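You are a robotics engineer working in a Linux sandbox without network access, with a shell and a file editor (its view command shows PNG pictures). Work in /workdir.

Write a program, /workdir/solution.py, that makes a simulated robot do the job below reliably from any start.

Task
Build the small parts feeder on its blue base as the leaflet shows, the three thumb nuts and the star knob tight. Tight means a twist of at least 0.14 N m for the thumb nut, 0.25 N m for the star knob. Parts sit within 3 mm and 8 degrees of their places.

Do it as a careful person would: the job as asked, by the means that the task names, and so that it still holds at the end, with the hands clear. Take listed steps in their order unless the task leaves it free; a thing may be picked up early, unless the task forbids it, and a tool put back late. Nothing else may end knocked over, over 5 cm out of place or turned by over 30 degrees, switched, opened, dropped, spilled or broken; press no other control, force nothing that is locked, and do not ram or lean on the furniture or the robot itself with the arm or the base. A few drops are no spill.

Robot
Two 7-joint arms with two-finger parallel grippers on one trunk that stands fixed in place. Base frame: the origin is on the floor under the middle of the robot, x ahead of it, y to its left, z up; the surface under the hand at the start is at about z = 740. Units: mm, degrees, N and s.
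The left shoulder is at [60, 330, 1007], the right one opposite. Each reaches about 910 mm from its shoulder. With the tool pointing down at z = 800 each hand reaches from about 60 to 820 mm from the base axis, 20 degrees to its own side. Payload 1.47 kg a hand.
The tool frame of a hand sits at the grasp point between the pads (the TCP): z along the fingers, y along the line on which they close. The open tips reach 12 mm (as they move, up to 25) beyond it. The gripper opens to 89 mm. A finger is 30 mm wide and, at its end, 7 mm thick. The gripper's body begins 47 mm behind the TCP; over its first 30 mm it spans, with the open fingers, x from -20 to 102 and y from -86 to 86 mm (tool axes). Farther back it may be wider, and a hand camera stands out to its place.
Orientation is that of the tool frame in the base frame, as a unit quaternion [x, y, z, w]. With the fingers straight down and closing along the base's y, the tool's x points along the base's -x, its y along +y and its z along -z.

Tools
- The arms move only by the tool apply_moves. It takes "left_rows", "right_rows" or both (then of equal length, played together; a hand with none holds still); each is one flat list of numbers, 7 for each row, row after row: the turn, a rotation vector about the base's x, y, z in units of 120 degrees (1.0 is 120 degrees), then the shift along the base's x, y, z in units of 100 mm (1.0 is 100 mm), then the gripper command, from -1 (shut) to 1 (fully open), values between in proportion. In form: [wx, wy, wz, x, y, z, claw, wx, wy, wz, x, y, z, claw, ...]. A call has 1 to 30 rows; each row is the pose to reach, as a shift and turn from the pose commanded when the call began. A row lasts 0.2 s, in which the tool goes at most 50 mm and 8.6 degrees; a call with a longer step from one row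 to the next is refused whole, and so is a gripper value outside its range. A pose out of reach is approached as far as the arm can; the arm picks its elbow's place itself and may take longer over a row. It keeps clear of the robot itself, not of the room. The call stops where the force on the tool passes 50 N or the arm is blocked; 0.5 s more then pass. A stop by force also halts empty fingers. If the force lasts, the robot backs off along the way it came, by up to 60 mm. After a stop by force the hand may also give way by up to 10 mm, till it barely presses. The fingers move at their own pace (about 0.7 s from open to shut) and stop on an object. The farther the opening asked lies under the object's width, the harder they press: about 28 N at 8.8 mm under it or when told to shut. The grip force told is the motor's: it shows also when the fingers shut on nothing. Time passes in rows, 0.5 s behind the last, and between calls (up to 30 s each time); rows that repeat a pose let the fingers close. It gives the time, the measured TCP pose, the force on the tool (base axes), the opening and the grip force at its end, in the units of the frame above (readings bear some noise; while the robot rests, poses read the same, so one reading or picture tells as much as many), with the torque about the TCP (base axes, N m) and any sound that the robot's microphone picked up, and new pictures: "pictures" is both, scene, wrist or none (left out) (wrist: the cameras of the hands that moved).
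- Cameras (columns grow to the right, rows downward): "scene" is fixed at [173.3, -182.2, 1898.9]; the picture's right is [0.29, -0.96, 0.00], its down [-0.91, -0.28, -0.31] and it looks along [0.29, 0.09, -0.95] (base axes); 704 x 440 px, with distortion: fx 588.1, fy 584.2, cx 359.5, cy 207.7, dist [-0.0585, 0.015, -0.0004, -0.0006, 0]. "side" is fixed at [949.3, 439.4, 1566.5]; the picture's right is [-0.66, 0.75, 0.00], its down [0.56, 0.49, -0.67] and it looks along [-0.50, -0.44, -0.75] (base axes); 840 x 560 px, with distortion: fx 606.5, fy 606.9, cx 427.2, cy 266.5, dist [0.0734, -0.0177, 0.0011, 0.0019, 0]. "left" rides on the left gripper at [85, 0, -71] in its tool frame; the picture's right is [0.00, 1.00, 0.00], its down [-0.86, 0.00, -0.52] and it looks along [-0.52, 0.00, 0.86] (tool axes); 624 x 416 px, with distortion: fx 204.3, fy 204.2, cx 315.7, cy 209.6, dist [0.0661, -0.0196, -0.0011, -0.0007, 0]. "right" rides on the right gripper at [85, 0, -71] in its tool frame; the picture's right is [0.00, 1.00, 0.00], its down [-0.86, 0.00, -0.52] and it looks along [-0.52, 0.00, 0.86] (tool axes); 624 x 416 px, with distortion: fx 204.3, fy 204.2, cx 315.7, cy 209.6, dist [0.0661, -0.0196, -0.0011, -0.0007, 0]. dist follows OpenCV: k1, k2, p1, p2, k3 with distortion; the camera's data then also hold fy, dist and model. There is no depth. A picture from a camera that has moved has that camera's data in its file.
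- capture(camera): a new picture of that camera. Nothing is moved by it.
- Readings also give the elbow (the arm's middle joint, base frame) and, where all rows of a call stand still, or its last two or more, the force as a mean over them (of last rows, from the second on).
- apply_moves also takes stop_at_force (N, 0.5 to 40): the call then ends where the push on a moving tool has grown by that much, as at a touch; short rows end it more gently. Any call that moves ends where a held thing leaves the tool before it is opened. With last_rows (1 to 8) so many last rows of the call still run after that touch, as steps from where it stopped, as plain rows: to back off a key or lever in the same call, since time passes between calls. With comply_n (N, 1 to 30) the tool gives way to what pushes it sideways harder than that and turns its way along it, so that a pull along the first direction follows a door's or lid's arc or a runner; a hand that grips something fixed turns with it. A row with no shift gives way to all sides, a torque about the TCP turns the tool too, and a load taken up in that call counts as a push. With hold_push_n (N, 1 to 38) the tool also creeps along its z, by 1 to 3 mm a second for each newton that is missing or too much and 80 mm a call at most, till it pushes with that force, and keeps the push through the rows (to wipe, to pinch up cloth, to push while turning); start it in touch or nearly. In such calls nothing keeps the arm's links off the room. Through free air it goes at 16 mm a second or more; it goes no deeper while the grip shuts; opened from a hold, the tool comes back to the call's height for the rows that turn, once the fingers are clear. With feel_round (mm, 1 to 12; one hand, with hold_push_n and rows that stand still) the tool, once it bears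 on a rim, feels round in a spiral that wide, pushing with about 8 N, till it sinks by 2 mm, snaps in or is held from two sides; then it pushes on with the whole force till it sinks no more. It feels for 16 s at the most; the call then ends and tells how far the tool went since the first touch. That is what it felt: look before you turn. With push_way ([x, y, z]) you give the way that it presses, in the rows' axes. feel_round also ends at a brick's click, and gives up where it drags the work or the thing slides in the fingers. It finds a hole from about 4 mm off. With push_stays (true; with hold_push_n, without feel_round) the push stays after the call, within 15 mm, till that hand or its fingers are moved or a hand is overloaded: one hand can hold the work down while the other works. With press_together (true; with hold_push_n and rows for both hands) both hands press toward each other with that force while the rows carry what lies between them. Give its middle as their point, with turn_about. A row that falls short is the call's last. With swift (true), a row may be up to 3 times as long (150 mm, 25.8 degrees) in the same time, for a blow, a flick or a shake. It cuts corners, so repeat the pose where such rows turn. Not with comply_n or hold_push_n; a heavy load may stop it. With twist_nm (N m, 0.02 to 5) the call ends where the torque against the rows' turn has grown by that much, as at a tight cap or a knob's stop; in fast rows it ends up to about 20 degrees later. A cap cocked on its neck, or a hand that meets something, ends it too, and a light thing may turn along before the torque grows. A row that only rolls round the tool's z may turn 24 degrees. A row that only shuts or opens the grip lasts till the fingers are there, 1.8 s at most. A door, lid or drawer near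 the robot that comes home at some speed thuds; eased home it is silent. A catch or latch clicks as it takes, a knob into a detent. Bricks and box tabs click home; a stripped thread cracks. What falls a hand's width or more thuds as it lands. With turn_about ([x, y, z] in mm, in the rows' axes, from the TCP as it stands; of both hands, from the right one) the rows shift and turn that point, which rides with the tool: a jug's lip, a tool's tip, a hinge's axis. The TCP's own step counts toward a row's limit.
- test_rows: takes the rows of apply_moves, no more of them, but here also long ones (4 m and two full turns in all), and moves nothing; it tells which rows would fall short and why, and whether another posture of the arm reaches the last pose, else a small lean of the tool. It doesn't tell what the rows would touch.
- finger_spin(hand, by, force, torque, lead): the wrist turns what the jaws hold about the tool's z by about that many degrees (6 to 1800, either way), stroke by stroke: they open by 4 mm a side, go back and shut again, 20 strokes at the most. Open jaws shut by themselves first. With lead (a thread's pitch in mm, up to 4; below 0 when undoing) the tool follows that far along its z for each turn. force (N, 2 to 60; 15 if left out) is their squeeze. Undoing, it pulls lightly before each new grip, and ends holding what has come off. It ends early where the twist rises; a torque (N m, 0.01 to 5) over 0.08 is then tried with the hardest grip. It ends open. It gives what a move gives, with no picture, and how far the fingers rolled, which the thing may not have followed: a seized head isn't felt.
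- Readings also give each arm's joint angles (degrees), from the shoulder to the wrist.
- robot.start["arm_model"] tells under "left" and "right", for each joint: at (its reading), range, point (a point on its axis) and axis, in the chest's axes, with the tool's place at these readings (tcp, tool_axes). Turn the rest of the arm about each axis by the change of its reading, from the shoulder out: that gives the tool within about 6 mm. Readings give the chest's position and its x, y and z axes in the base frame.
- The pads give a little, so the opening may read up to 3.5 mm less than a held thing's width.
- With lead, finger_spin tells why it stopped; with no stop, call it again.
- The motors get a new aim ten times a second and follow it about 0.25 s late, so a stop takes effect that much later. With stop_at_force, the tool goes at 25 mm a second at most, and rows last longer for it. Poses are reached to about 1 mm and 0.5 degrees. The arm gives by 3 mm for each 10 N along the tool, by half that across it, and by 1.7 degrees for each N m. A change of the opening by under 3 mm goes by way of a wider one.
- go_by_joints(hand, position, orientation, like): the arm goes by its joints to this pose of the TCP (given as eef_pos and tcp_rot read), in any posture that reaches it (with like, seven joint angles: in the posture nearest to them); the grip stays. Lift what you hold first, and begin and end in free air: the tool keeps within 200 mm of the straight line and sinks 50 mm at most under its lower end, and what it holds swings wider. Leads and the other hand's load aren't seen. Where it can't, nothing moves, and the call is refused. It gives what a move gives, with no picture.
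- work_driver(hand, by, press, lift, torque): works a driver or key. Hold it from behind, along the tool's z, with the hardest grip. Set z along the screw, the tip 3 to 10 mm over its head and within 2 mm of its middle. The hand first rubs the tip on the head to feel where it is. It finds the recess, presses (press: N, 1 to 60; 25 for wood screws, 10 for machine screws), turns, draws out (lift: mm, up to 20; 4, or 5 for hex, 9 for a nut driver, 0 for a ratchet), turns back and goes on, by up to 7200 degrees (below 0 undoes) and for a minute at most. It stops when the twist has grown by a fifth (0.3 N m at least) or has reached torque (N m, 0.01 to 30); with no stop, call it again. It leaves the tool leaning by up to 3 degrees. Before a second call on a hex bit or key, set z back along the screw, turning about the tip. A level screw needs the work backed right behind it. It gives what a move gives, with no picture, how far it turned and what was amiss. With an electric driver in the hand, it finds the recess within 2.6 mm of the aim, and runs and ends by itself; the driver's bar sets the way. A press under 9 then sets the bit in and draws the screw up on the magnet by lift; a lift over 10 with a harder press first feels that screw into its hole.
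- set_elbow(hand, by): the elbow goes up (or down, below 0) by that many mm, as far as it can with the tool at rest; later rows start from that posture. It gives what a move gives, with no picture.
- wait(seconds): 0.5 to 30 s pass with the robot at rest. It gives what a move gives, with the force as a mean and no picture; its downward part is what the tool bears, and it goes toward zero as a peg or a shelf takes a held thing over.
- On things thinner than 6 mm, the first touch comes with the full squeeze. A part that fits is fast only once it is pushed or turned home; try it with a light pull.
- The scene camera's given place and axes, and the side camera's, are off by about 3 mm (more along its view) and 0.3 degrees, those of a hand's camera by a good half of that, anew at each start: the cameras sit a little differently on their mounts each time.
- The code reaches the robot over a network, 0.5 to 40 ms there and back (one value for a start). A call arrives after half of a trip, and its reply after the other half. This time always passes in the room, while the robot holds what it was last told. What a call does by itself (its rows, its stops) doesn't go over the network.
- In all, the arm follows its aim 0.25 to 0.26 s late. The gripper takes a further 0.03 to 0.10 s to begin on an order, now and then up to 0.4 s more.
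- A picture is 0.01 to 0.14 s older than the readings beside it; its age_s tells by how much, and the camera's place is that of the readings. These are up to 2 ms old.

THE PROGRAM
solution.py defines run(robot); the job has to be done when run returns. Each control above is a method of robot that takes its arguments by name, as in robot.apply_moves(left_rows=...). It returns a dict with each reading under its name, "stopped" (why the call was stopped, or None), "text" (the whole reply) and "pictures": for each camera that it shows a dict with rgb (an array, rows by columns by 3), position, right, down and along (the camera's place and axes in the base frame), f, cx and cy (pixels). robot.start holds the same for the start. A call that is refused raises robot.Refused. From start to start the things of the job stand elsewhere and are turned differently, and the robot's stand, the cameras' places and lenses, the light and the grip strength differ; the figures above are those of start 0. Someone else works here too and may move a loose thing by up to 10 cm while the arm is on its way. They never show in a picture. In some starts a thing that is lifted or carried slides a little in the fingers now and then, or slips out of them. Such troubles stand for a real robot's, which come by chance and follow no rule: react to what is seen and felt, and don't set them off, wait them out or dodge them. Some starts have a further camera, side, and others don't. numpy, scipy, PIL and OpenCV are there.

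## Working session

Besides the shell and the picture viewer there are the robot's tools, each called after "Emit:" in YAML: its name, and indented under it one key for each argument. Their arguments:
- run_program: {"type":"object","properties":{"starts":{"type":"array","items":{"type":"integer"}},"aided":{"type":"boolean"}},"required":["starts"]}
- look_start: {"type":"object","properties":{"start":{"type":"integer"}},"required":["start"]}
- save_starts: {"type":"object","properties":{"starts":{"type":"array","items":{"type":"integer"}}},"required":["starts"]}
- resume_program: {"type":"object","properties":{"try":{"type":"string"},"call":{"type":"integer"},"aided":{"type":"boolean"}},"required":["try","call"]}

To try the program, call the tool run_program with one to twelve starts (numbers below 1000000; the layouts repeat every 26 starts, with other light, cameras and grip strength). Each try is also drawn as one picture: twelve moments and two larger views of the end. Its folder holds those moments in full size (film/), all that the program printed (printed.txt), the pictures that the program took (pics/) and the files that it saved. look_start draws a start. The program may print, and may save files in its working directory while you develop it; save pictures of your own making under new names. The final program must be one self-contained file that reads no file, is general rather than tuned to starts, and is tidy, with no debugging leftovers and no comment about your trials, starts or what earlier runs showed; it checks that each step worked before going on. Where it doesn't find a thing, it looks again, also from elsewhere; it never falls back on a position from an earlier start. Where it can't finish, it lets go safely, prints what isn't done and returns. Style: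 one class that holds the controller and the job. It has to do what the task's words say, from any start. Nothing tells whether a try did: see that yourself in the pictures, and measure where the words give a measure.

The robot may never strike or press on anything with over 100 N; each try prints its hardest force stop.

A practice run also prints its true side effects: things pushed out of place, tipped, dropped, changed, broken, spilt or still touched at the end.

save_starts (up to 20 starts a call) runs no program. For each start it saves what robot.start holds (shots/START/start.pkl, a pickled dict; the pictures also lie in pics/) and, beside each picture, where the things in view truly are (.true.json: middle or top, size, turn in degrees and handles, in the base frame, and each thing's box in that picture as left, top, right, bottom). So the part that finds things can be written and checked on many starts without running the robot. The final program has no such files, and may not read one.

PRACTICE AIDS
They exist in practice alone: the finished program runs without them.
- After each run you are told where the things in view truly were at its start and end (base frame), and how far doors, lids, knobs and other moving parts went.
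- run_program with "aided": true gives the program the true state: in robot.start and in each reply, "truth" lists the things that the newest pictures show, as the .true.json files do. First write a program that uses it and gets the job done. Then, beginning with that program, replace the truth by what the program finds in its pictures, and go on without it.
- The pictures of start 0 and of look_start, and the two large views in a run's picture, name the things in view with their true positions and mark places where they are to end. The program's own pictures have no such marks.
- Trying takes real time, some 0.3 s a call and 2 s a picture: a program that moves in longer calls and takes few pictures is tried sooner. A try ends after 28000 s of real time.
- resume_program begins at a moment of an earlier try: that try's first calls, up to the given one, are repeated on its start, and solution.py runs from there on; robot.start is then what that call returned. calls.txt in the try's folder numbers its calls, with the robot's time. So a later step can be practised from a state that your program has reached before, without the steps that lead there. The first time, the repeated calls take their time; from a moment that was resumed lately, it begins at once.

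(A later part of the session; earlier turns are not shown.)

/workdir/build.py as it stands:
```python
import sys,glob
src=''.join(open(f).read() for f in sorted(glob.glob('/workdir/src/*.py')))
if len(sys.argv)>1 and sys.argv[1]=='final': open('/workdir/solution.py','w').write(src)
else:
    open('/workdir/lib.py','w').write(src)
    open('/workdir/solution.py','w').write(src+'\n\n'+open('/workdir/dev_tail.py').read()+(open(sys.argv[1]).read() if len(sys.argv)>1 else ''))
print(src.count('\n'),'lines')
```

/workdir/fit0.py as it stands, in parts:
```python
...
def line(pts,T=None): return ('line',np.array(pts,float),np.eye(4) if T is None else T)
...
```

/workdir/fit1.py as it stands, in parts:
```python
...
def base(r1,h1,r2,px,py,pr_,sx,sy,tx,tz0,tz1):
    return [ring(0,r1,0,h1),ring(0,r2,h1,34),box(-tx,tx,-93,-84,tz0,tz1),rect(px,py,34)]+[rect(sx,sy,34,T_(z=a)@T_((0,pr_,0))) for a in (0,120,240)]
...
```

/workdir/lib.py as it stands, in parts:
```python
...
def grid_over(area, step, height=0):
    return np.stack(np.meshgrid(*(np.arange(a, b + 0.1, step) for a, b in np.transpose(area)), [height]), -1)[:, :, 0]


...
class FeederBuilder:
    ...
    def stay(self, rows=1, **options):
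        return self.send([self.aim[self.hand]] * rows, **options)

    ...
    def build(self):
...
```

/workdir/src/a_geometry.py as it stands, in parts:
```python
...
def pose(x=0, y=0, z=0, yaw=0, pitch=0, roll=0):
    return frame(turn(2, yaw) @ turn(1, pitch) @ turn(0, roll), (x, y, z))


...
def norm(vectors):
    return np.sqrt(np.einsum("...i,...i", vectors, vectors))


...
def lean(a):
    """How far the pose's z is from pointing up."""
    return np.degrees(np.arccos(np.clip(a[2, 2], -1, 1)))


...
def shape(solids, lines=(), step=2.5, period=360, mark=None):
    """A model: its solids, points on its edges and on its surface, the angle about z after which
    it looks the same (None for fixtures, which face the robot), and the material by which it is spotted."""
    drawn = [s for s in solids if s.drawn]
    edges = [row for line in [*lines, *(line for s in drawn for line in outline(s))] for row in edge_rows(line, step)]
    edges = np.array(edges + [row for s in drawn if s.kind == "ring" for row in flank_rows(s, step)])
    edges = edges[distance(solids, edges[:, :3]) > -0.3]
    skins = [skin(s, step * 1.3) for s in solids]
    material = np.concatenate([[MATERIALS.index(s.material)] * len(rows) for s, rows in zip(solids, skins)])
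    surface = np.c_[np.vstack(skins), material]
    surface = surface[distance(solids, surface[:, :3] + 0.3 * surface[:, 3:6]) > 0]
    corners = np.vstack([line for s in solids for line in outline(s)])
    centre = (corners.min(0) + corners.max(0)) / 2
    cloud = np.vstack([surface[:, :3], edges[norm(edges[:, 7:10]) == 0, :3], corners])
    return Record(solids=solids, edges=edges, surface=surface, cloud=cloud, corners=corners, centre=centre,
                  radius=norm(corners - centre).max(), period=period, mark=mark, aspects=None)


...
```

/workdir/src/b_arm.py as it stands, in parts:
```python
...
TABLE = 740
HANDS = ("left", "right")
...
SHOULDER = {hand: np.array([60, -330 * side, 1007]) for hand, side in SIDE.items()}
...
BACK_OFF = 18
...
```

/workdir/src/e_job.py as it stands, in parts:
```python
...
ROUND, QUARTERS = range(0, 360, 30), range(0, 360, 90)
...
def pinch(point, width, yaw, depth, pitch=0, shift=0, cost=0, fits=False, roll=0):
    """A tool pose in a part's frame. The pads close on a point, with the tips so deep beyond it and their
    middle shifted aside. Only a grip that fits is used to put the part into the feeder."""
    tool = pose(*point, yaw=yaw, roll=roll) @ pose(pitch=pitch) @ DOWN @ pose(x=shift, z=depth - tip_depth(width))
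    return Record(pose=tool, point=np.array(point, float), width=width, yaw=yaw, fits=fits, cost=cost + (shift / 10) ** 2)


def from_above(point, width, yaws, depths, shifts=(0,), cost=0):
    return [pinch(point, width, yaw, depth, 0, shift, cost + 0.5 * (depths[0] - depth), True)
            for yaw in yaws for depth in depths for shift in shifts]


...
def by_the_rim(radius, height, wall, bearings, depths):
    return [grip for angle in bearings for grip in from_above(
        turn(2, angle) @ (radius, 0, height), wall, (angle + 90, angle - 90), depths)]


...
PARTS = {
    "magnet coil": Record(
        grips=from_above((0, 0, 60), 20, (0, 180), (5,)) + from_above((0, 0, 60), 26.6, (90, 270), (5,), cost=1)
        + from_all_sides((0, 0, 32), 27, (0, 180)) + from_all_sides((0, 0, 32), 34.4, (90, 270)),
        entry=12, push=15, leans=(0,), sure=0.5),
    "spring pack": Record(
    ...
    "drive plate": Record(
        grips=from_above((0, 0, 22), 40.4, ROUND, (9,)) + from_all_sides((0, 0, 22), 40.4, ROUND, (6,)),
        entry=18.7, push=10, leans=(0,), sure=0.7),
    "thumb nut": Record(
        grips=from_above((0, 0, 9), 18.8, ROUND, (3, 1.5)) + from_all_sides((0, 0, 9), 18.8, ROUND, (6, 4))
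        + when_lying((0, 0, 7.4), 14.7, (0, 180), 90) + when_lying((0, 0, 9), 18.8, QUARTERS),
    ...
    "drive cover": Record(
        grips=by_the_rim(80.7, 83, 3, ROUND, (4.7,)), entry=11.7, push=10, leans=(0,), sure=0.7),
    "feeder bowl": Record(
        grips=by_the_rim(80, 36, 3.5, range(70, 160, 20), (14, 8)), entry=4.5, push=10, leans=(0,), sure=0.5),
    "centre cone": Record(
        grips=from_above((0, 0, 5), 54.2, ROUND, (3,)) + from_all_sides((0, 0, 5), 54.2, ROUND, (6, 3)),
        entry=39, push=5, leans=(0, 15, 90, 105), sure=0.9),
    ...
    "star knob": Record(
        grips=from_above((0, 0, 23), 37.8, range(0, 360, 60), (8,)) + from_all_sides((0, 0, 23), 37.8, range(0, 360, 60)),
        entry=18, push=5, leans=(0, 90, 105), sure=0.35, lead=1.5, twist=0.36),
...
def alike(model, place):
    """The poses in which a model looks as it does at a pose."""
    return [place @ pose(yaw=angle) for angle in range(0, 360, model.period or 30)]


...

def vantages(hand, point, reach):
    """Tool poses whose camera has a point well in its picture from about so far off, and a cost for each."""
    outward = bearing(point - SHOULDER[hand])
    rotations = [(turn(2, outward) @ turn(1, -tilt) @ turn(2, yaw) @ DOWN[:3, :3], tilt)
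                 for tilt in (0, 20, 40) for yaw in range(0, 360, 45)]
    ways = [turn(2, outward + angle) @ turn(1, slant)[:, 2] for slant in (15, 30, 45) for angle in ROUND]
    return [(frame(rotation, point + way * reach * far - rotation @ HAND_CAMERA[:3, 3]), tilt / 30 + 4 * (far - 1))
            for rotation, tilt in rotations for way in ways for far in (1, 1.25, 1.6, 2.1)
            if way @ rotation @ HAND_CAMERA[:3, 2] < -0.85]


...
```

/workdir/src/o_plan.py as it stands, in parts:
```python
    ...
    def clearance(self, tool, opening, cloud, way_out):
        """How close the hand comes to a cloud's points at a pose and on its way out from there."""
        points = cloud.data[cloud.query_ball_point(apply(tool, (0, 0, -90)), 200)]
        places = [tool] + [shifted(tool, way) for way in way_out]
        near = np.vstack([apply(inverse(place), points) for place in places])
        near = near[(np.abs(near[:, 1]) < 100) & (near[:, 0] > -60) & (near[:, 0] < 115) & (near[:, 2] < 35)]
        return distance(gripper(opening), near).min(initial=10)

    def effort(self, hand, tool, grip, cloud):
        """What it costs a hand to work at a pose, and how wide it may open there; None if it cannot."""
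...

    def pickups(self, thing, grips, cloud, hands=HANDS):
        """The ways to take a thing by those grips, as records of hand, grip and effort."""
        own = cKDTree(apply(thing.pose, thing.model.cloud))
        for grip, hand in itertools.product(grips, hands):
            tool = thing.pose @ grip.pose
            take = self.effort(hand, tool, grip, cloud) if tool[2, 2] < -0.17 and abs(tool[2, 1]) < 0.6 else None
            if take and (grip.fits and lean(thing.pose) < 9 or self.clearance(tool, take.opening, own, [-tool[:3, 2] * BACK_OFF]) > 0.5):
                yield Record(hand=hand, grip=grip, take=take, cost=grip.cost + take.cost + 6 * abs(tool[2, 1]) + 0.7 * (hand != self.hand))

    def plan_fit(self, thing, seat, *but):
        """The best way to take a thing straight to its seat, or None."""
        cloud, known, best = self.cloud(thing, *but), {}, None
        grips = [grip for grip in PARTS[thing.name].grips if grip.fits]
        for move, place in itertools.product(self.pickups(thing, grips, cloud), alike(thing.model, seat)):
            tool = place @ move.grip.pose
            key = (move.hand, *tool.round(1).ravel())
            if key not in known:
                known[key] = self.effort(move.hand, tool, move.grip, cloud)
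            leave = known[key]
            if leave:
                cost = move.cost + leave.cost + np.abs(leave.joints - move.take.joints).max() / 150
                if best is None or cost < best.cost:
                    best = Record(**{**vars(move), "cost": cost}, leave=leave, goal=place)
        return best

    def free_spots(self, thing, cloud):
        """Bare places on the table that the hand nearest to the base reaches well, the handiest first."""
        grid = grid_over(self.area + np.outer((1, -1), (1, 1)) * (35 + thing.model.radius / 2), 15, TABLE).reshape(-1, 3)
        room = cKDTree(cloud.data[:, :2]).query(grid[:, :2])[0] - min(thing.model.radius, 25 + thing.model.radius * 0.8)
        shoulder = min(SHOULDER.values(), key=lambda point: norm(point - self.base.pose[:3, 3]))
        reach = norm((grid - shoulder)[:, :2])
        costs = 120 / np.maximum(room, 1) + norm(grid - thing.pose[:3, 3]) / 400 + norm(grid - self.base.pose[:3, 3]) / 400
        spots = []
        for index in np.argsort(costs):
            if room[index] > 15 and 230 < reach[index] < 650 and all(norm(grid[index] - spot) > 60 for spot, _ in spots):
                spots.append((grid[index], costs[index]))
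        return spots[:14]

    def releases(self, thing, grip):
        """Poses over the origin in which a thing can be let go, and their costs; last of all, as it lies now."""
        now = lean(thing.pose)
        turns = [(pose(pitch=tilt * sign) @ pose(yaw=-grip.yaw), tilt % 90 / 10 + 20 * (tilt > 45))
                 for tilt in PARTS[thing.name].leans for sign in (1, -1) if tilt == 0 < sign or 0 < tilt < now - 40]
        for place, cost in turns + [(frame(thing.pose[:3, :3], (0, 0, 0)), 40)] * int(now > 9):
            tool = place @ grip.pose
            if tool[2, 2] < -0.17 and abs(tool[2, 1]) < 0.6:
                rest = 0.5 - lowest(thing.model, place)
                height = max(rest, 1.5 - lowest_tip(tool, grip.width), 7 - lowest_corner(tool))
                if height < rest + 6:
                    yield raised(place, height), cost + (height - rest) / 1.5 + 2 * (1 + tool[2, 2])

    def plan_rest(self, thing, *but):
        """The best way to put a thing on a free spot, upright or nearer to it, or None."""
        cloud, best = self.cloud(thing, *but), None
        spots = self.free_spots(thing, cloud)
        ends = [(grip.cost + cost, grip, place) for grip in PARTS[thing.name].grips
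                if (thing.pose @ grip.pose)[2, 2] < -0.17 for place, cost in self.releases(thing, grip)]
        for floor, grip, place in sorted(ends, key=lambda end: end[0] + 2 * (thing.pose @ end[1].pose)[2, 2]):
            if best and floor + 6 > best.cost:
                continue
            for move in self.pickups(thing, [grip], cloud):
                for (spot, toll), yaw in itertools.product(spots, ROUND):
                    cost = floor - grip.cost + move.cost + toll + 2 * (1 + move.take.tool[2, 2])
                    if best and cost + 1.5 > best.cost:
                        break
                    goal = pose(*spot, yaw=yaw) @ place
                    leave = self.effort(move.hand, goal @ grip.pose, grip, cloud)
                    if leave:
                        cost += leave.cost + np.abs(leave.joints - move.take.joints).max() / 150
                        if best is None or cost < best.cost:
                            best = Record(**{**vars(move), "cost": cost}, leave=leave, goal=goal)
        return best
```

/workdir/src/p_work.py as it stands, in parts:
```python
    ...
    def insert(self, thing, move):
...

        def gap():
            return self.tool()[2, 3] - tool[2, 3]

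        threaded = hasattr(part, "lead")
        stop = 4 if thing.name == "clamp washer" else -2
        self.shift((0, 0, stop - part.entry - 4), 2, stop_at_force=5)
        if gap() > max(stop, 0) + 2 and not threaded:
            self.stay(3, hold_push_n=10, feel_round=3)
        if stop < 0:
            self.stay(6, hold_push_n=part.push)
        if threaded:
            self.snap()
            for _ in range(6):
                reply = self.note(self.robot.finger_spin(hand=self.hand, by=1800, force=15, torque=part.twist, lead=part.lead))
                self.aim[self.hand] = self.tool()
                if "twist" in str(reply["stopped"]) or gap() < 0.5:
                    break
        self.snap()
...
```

```bash
cd /workdir && export OMP_NUM_THREADS=1 OPENBLAS_NUM_THREADS=1; python3 - <<'E'
p='src/e_job.py';s=open(p).read()
s=s.replace('''def from_above(point, width, yaws, depths, shifts=(0,), cost=0):
    return [pinch(point, width, yaw, depth, 0, shift, cost + 0.5 * (depths[0] - depth), True)
            for yaw in yaws for depth in depths for shift in shifts]
''','''def from_above(point, width, yaws, depths, shifts=(0,), cost=0, pitches=(0, -12, 12, -25, 25)):
    return [pinch(point, width, yaw, depth, pitch, shift, cost + 0.5 * (depths[0] - depth) + abs(pitch) / 4, True)
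            for yaw in yaws for depth in depths for shift in shifts for pitch in pitches]
''')
s=s.replace("from_above((0, 0, 60), 20, (0, 180), (5,)) + from_above((0, 0, 60), 26.6, (90, 270), (5,), cost=1)","from_above((0, 0, 60), 20, (0, 180), (5.5, 2)) + from_above((0, 0, 60), 26.6, (90, 270), (5.5, 2), cost=1)")
s=s.replace("from_above((0, 0, 22), 40.4, ROUND, (9,))","from_above((0, 0, 22), 40.4, ROUND, (9, 7))")
s=s.replace("from_above((0, 0, 9), 18.8, ROUND, (3, 1.5))","from_above((0, 0, 9), 18.8, ROUND, (3, 1.5), pitches=(0,))")
s=s.replace("range(0, 360, 60), (8,))","range(0, 360, 60), (8,), pitches=(0,))")
s=s.replace("by_the_rim(80.7, 83, 3, ROUND, (4.7,))","by_the_rim(80.7, 83, 3, ROUND, (4.7, 2))")
s=s.replace("by_the_rim(80, 36, 3.5, range(70, 160, 20), (14, 8))","by_the_rim(80, 36, 3.5, (*range(60, 160, 20), 207, 270, 335), (14, 8, 3))")
s=s.replace("from_above((0, 0, 5), 54.2, ROUND, (3,))","from_above((0, 0, 5), 54.2, ROUND, (3, 0))")
open(p,'w').write(s)
p='src/o_plan.py';s=open(p).read()
s=s.replace("if take and (grip.fits and lean(thing.pose) < 9 or self.clearance(tool, take.opening, own, [-tool[:3, 2] * BACK_OFF]) > 0.5):","if take and self.clearance(tool, take.opening, own, [-tool[:3, 2] * BACK_OFF]) > 0.5:")
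a=s.index('    def plan_fit(');b=s.index('    def releases(')
s=s[:a]+'''    def plan_fit(self, thing, seat, *but):
        """The best way to take a thing straight to its seat, or None."""
        cloud, known, best = self.cloud(thing, *but), {}, None
        for grip in sorted((grip for grip in PARTS[thing.name].grips if grip.fits), key=lambda grip: grip.cost):
            if best and grip.cost + 2.5 > best.cost:
                break
            for move, place in itertools.product(self.pickups(thing, grip, cloud), alike(thing.model, seat)):
                tool = place @ grip.pose
                key = (move.hand, *tool.round(1).ravel())
                if key not in known:
                    known[key] = self.effort(move.hand, tool, grip, cloud)
                best = cheaper(best, move, known[key], place)
        return best

    def free_spots(self, thing, cloud, hand):
        """Bare places on the table for a hand to put a thing, in reach of the hand nearest to the base; and their costs."""
        grid = grid_over(self.area + np.outer((1, -1), (1, 1)) * (35 + thing.model.radius / 2), 10, TABLE).reshape(-1, 3)
        room = cKDTree(cloud.data[:, :2]).query(grid[:, :2])[0] - 0.9 * thing.model.radius
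        builder = min(HANDS, key=lambda name: norm(SHOULDER[name] - self.base.pose[:3, 3]))
        own, other = (norm((grid - SHOULDER[name])[:, :2]) for name in (hand, builder))
        costs = 120 / np.maximum(room, 1) + (norm(grid - thing.pose[:3, 3]) + norm(grid - self.base.pose[:3, 3])) / 400
        costs += np.maximum(own - 680, 0) / 30 + np.maximum(other - 620, 0) / 30
        usable = np.flatnonzero((room > 12) & (np.minimum(own, other) > 230) & (own < 830) & (other < 690))
        spots = []
        for index in usable[np.argsort(costs[usable])]:
            if len(spots) < 14 and all(norm(grid[index] - spot) > 60 for spot, _ in spots):
                spots.append((grid[index], costs[index]))
        return spots

'''+s[b:]
a=s.index('    def plan_rest(')
s=s[:a]+'''    def plan_rest(self, thing, *but):
        """The best way to put a thing on a free spot, upright or nearer to it, or None."""
        cloud, best = self.cloud(thing, *but), None
        spots = {hand: self.free_spots(thing, cloud, hand) for hand in HANDS}
        ends = [(cost + 2 * (1 + (thing.pose @ grip.pose)[2, 2]), grip, place) for grip in PARTS[thing.name].grips
                if workable(thing.pose @ grip.pose) for place, cost in self.releases(thing, grip)]
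        for cost, grip, place in sorted(ends, key=lambda end: end[0] + end[1].cost):
            if best and cost + grip.cost + 6 > best.cost:
                break
            for move in self.pickups(thing, grip, cloud):
                for (spot, toll), yaw in itertools.product(spots[move.hand], ROUND):
                    if best is None or cost + move.cost + toll + 1.5 < best.cost:
                        goal = pose(*spot, yaw=yaw) @ place
                        best = cheaper(best, move, self.effort(move.hand, goal @ grip.pose, grip, cloud), goal, cost + toll)
        return best
'''
a=s.index('    def pickups(');b=s.index('    def plan_fit(')
s=s[:a]+'''    def pickups(self, thing, grip, cloud):
        """The ways to take a thing by a grip, one for each hand that can."""
        tool = thing.pose @ grip.pose
        for hand in HANDS if workable(tool) else ():
            take = self.effort(hand, tool, grip, cloud)
            if take and self.clearance(grip.pose, take.opening, thing.model.tree, [-grip.pose[:3, 2] * BACK_OFF]) > 0.5:
                cost = grip.cost + take.cost + 6 * abs(tool[2, 1]) + 0.7 * (hand != self.hand)
                yield Record(hand=hand, grip=grip, take=take, cost=cost)

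'''+s[b:]
s=s.replace("if tool[2, 2] < -0.17 and abs(tool[2, 1]) < 0.6:","if workable(tool):")
open(p,'w').write(s)
p='src/e_job.py';s=open(p).read()
s=s.replace('''def vantages(''','''def workable(tool):
    """Whether the fingers point downward and close along a nearly level line."""
    return tool[2, 2] < -0.17 and abs(tool[2, 1]) < 0.6


def cheaper(best, pickup, leave, goal, extra=0):
    """The better of a move and a new one, which takes a thing by that pickup and leaves it at the goal."""
    if leave is None:
        return best
    cost = pickup.cost + leave.cost + extra + np.abs(leave.joints - pickup.take.joints).max() / 150
    return best if best and best.cost <= cost else Record(**{**vars(pickup), "cost": cost}, leave=leave, goal=goal)


def vantages(''')
open(p,'w').write(s)
p='src/a_geometry.py';s=open(p).read()
s=s.replace('''cloud=cloud, corners=corners, centre=centre,
                  radius''','''cloud=cloud, tree=cKDTree(cloud), corners=corners,
                  centre=centre, radius''')
open(p,'w').write(s)
p='src/p_work.py';s=open(p).read()
s=s.replace("self.stay(3, hold_push_n=10, feel_round=3)","self.stay(3, hold_push_n=10, feel_round=3, push_way=[0, 0, -1])").replace("self.stay(6, hold_push_n=part.push)","self.stay(6, hold_push_n=part.push, push_way=[0, 0, -1])")
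open(p,'w').write(s)
E
python3 build.py; (python3 plantest.py 26 > v/e0.txt 2>&1 &  python3 plantest.py 45 > v/e1.txt 2>&1; wait); cat v/e0.txt v/e1.txt
```

```text
1614 lines
== 26
spring pack REST [361 -184 752 y-76 t91] right c11.2 g1.6 w19.7 take[423 -176 771 y14 t164] c1.5 o34 leave[645 -471 803 y-90 t105] c1.2 goal[651 -491 740 y-180 t0] 11.9s
thumb nut REST [347 125 741 y-117 t0] right c5.6 g0.4 w18.8 take[353 125 769 y-177 t180] c1.4 o33 leave[279 251 769 y-180 t180] c1.2 goal[273 251 740 y-120 t0] 7.8s
thumb nut REST [398 -135 745 y-83 t42] right c8.0 g1.2 w18.8 take[396 -119 771 y97 t177] c1.5 o33 leave[406 -144 771 y120 t135] c1.5 goal[403 -139 740 y-60 t0] 6.8s
thumb nut REST [228 -51 756 y-68 t176] right c31.2 g2.0 w18.8 take[219 -55 769 y-158 t176] c1.3 o33 leave[281 246 767 y150 t105] c1.3 goal[273 251 753 y-120 t105] 16.2s
thumb nut REST [273 251 749 y-20 t90] right c10.5 g1.2 w18.8 take[256 261 769 y150 t180] c1.2 o33 leave[280 239 766 y120 t105] c2.2 goal[273 251 742 y-60 t15] 2.4s
drive cover fit [656 319 741 y6 t0] left c4.5 g0.0 w3 take[576 311 844 y-84 t180] c1.0 o17 leave[488 3 865 y-147 t180] c2.7 goal[532 -64 762 y-57 t0] 4.5s
clamp washer fit [292 -254 757 y-4 t0] left c8.2 g1.5 w27.8 take[292 -254 783 y-64 t180] c1.3 o42 leave[532 -64 911 y-57 t180] c4.6 goal[532 -64 886 y3 t0] 9.9s
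light gate REST [585 -286 749 y-176 t87] right c9.7 g2.2 w43.2 take[575 -322 766 y91 t108] c1.4 o57 leave[519 -456 777 y90 t165] c1.1 goal[531 -471 740 y180 t0] 2.2s
air jet REST [417 -19 741 y-94 t0] right c5.6 g1.0 w34.5 take[413 -27 782 y176 t165] c1.1 o48 leave[456 129 782 y180 t165] c1.0 goal[460 138 740 y-90 t0] 8.6s
== 45
magnet coil fit [808 52 740 y94 t0] left c9.4 g7.2 w26.6 take[800 51 817 y4 t155] c1.0 o41 leave[660 -95 839 y-12 t155] c1.0 goal[668 -97 762 y78 t0] 0.2s
thumb nut fit [576 -242 749 y4 t0] right c3.5 g0.0 w18.8 take[576 -242 780 y4 t180] c1.2 o33 leave[719 -115 870 y-12 t180] c1.2 goal[719 -115 838 y-12 t0] 6.9s
centre cone NO PLAN [887 14 766 y42 t133] 4.3s
clamp washer fit [491 -257 757 y11 t0] right c7.7 g1.5 w27.8 take[491 -257 782 y11 t180] c1.2 o42 leave[668 -97 911 y78 t180] c4.6 goal[668 -97 886 y78 t0] 8.5s
star knob REST [623 170 741 y42 t0] right c6.0 g0.0 w37.8 take[620 168 779 y42 t165] c1.0 o52 leave[646 -461 778 y-60 t165] c1.1 goal[648 -464 740 y-60 t0] 1.3s
track wiper REST [777 -268 747 y-20 t0] right c4.9 g0.0 w18 take[773 -267 787 y-20 t165] c1.0 o32 leave[659 -469 780 y-90 t165] c1.0 goal[659 -473 740 y-90 t0] 1.4s
```

Emit:
run_program:
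  starts: [1,4,7,12,0,17]
  aided: true

```text
start 1: the simulator could not run this start; take another

start 4: the simulator could not run this start; take another

start 7: the simulator could not run this start; take another

start 12: the simulator could not run this start; take another

start 0: the simulator could not run this start; take another

start 17: the simulator could not run this start; take another
```

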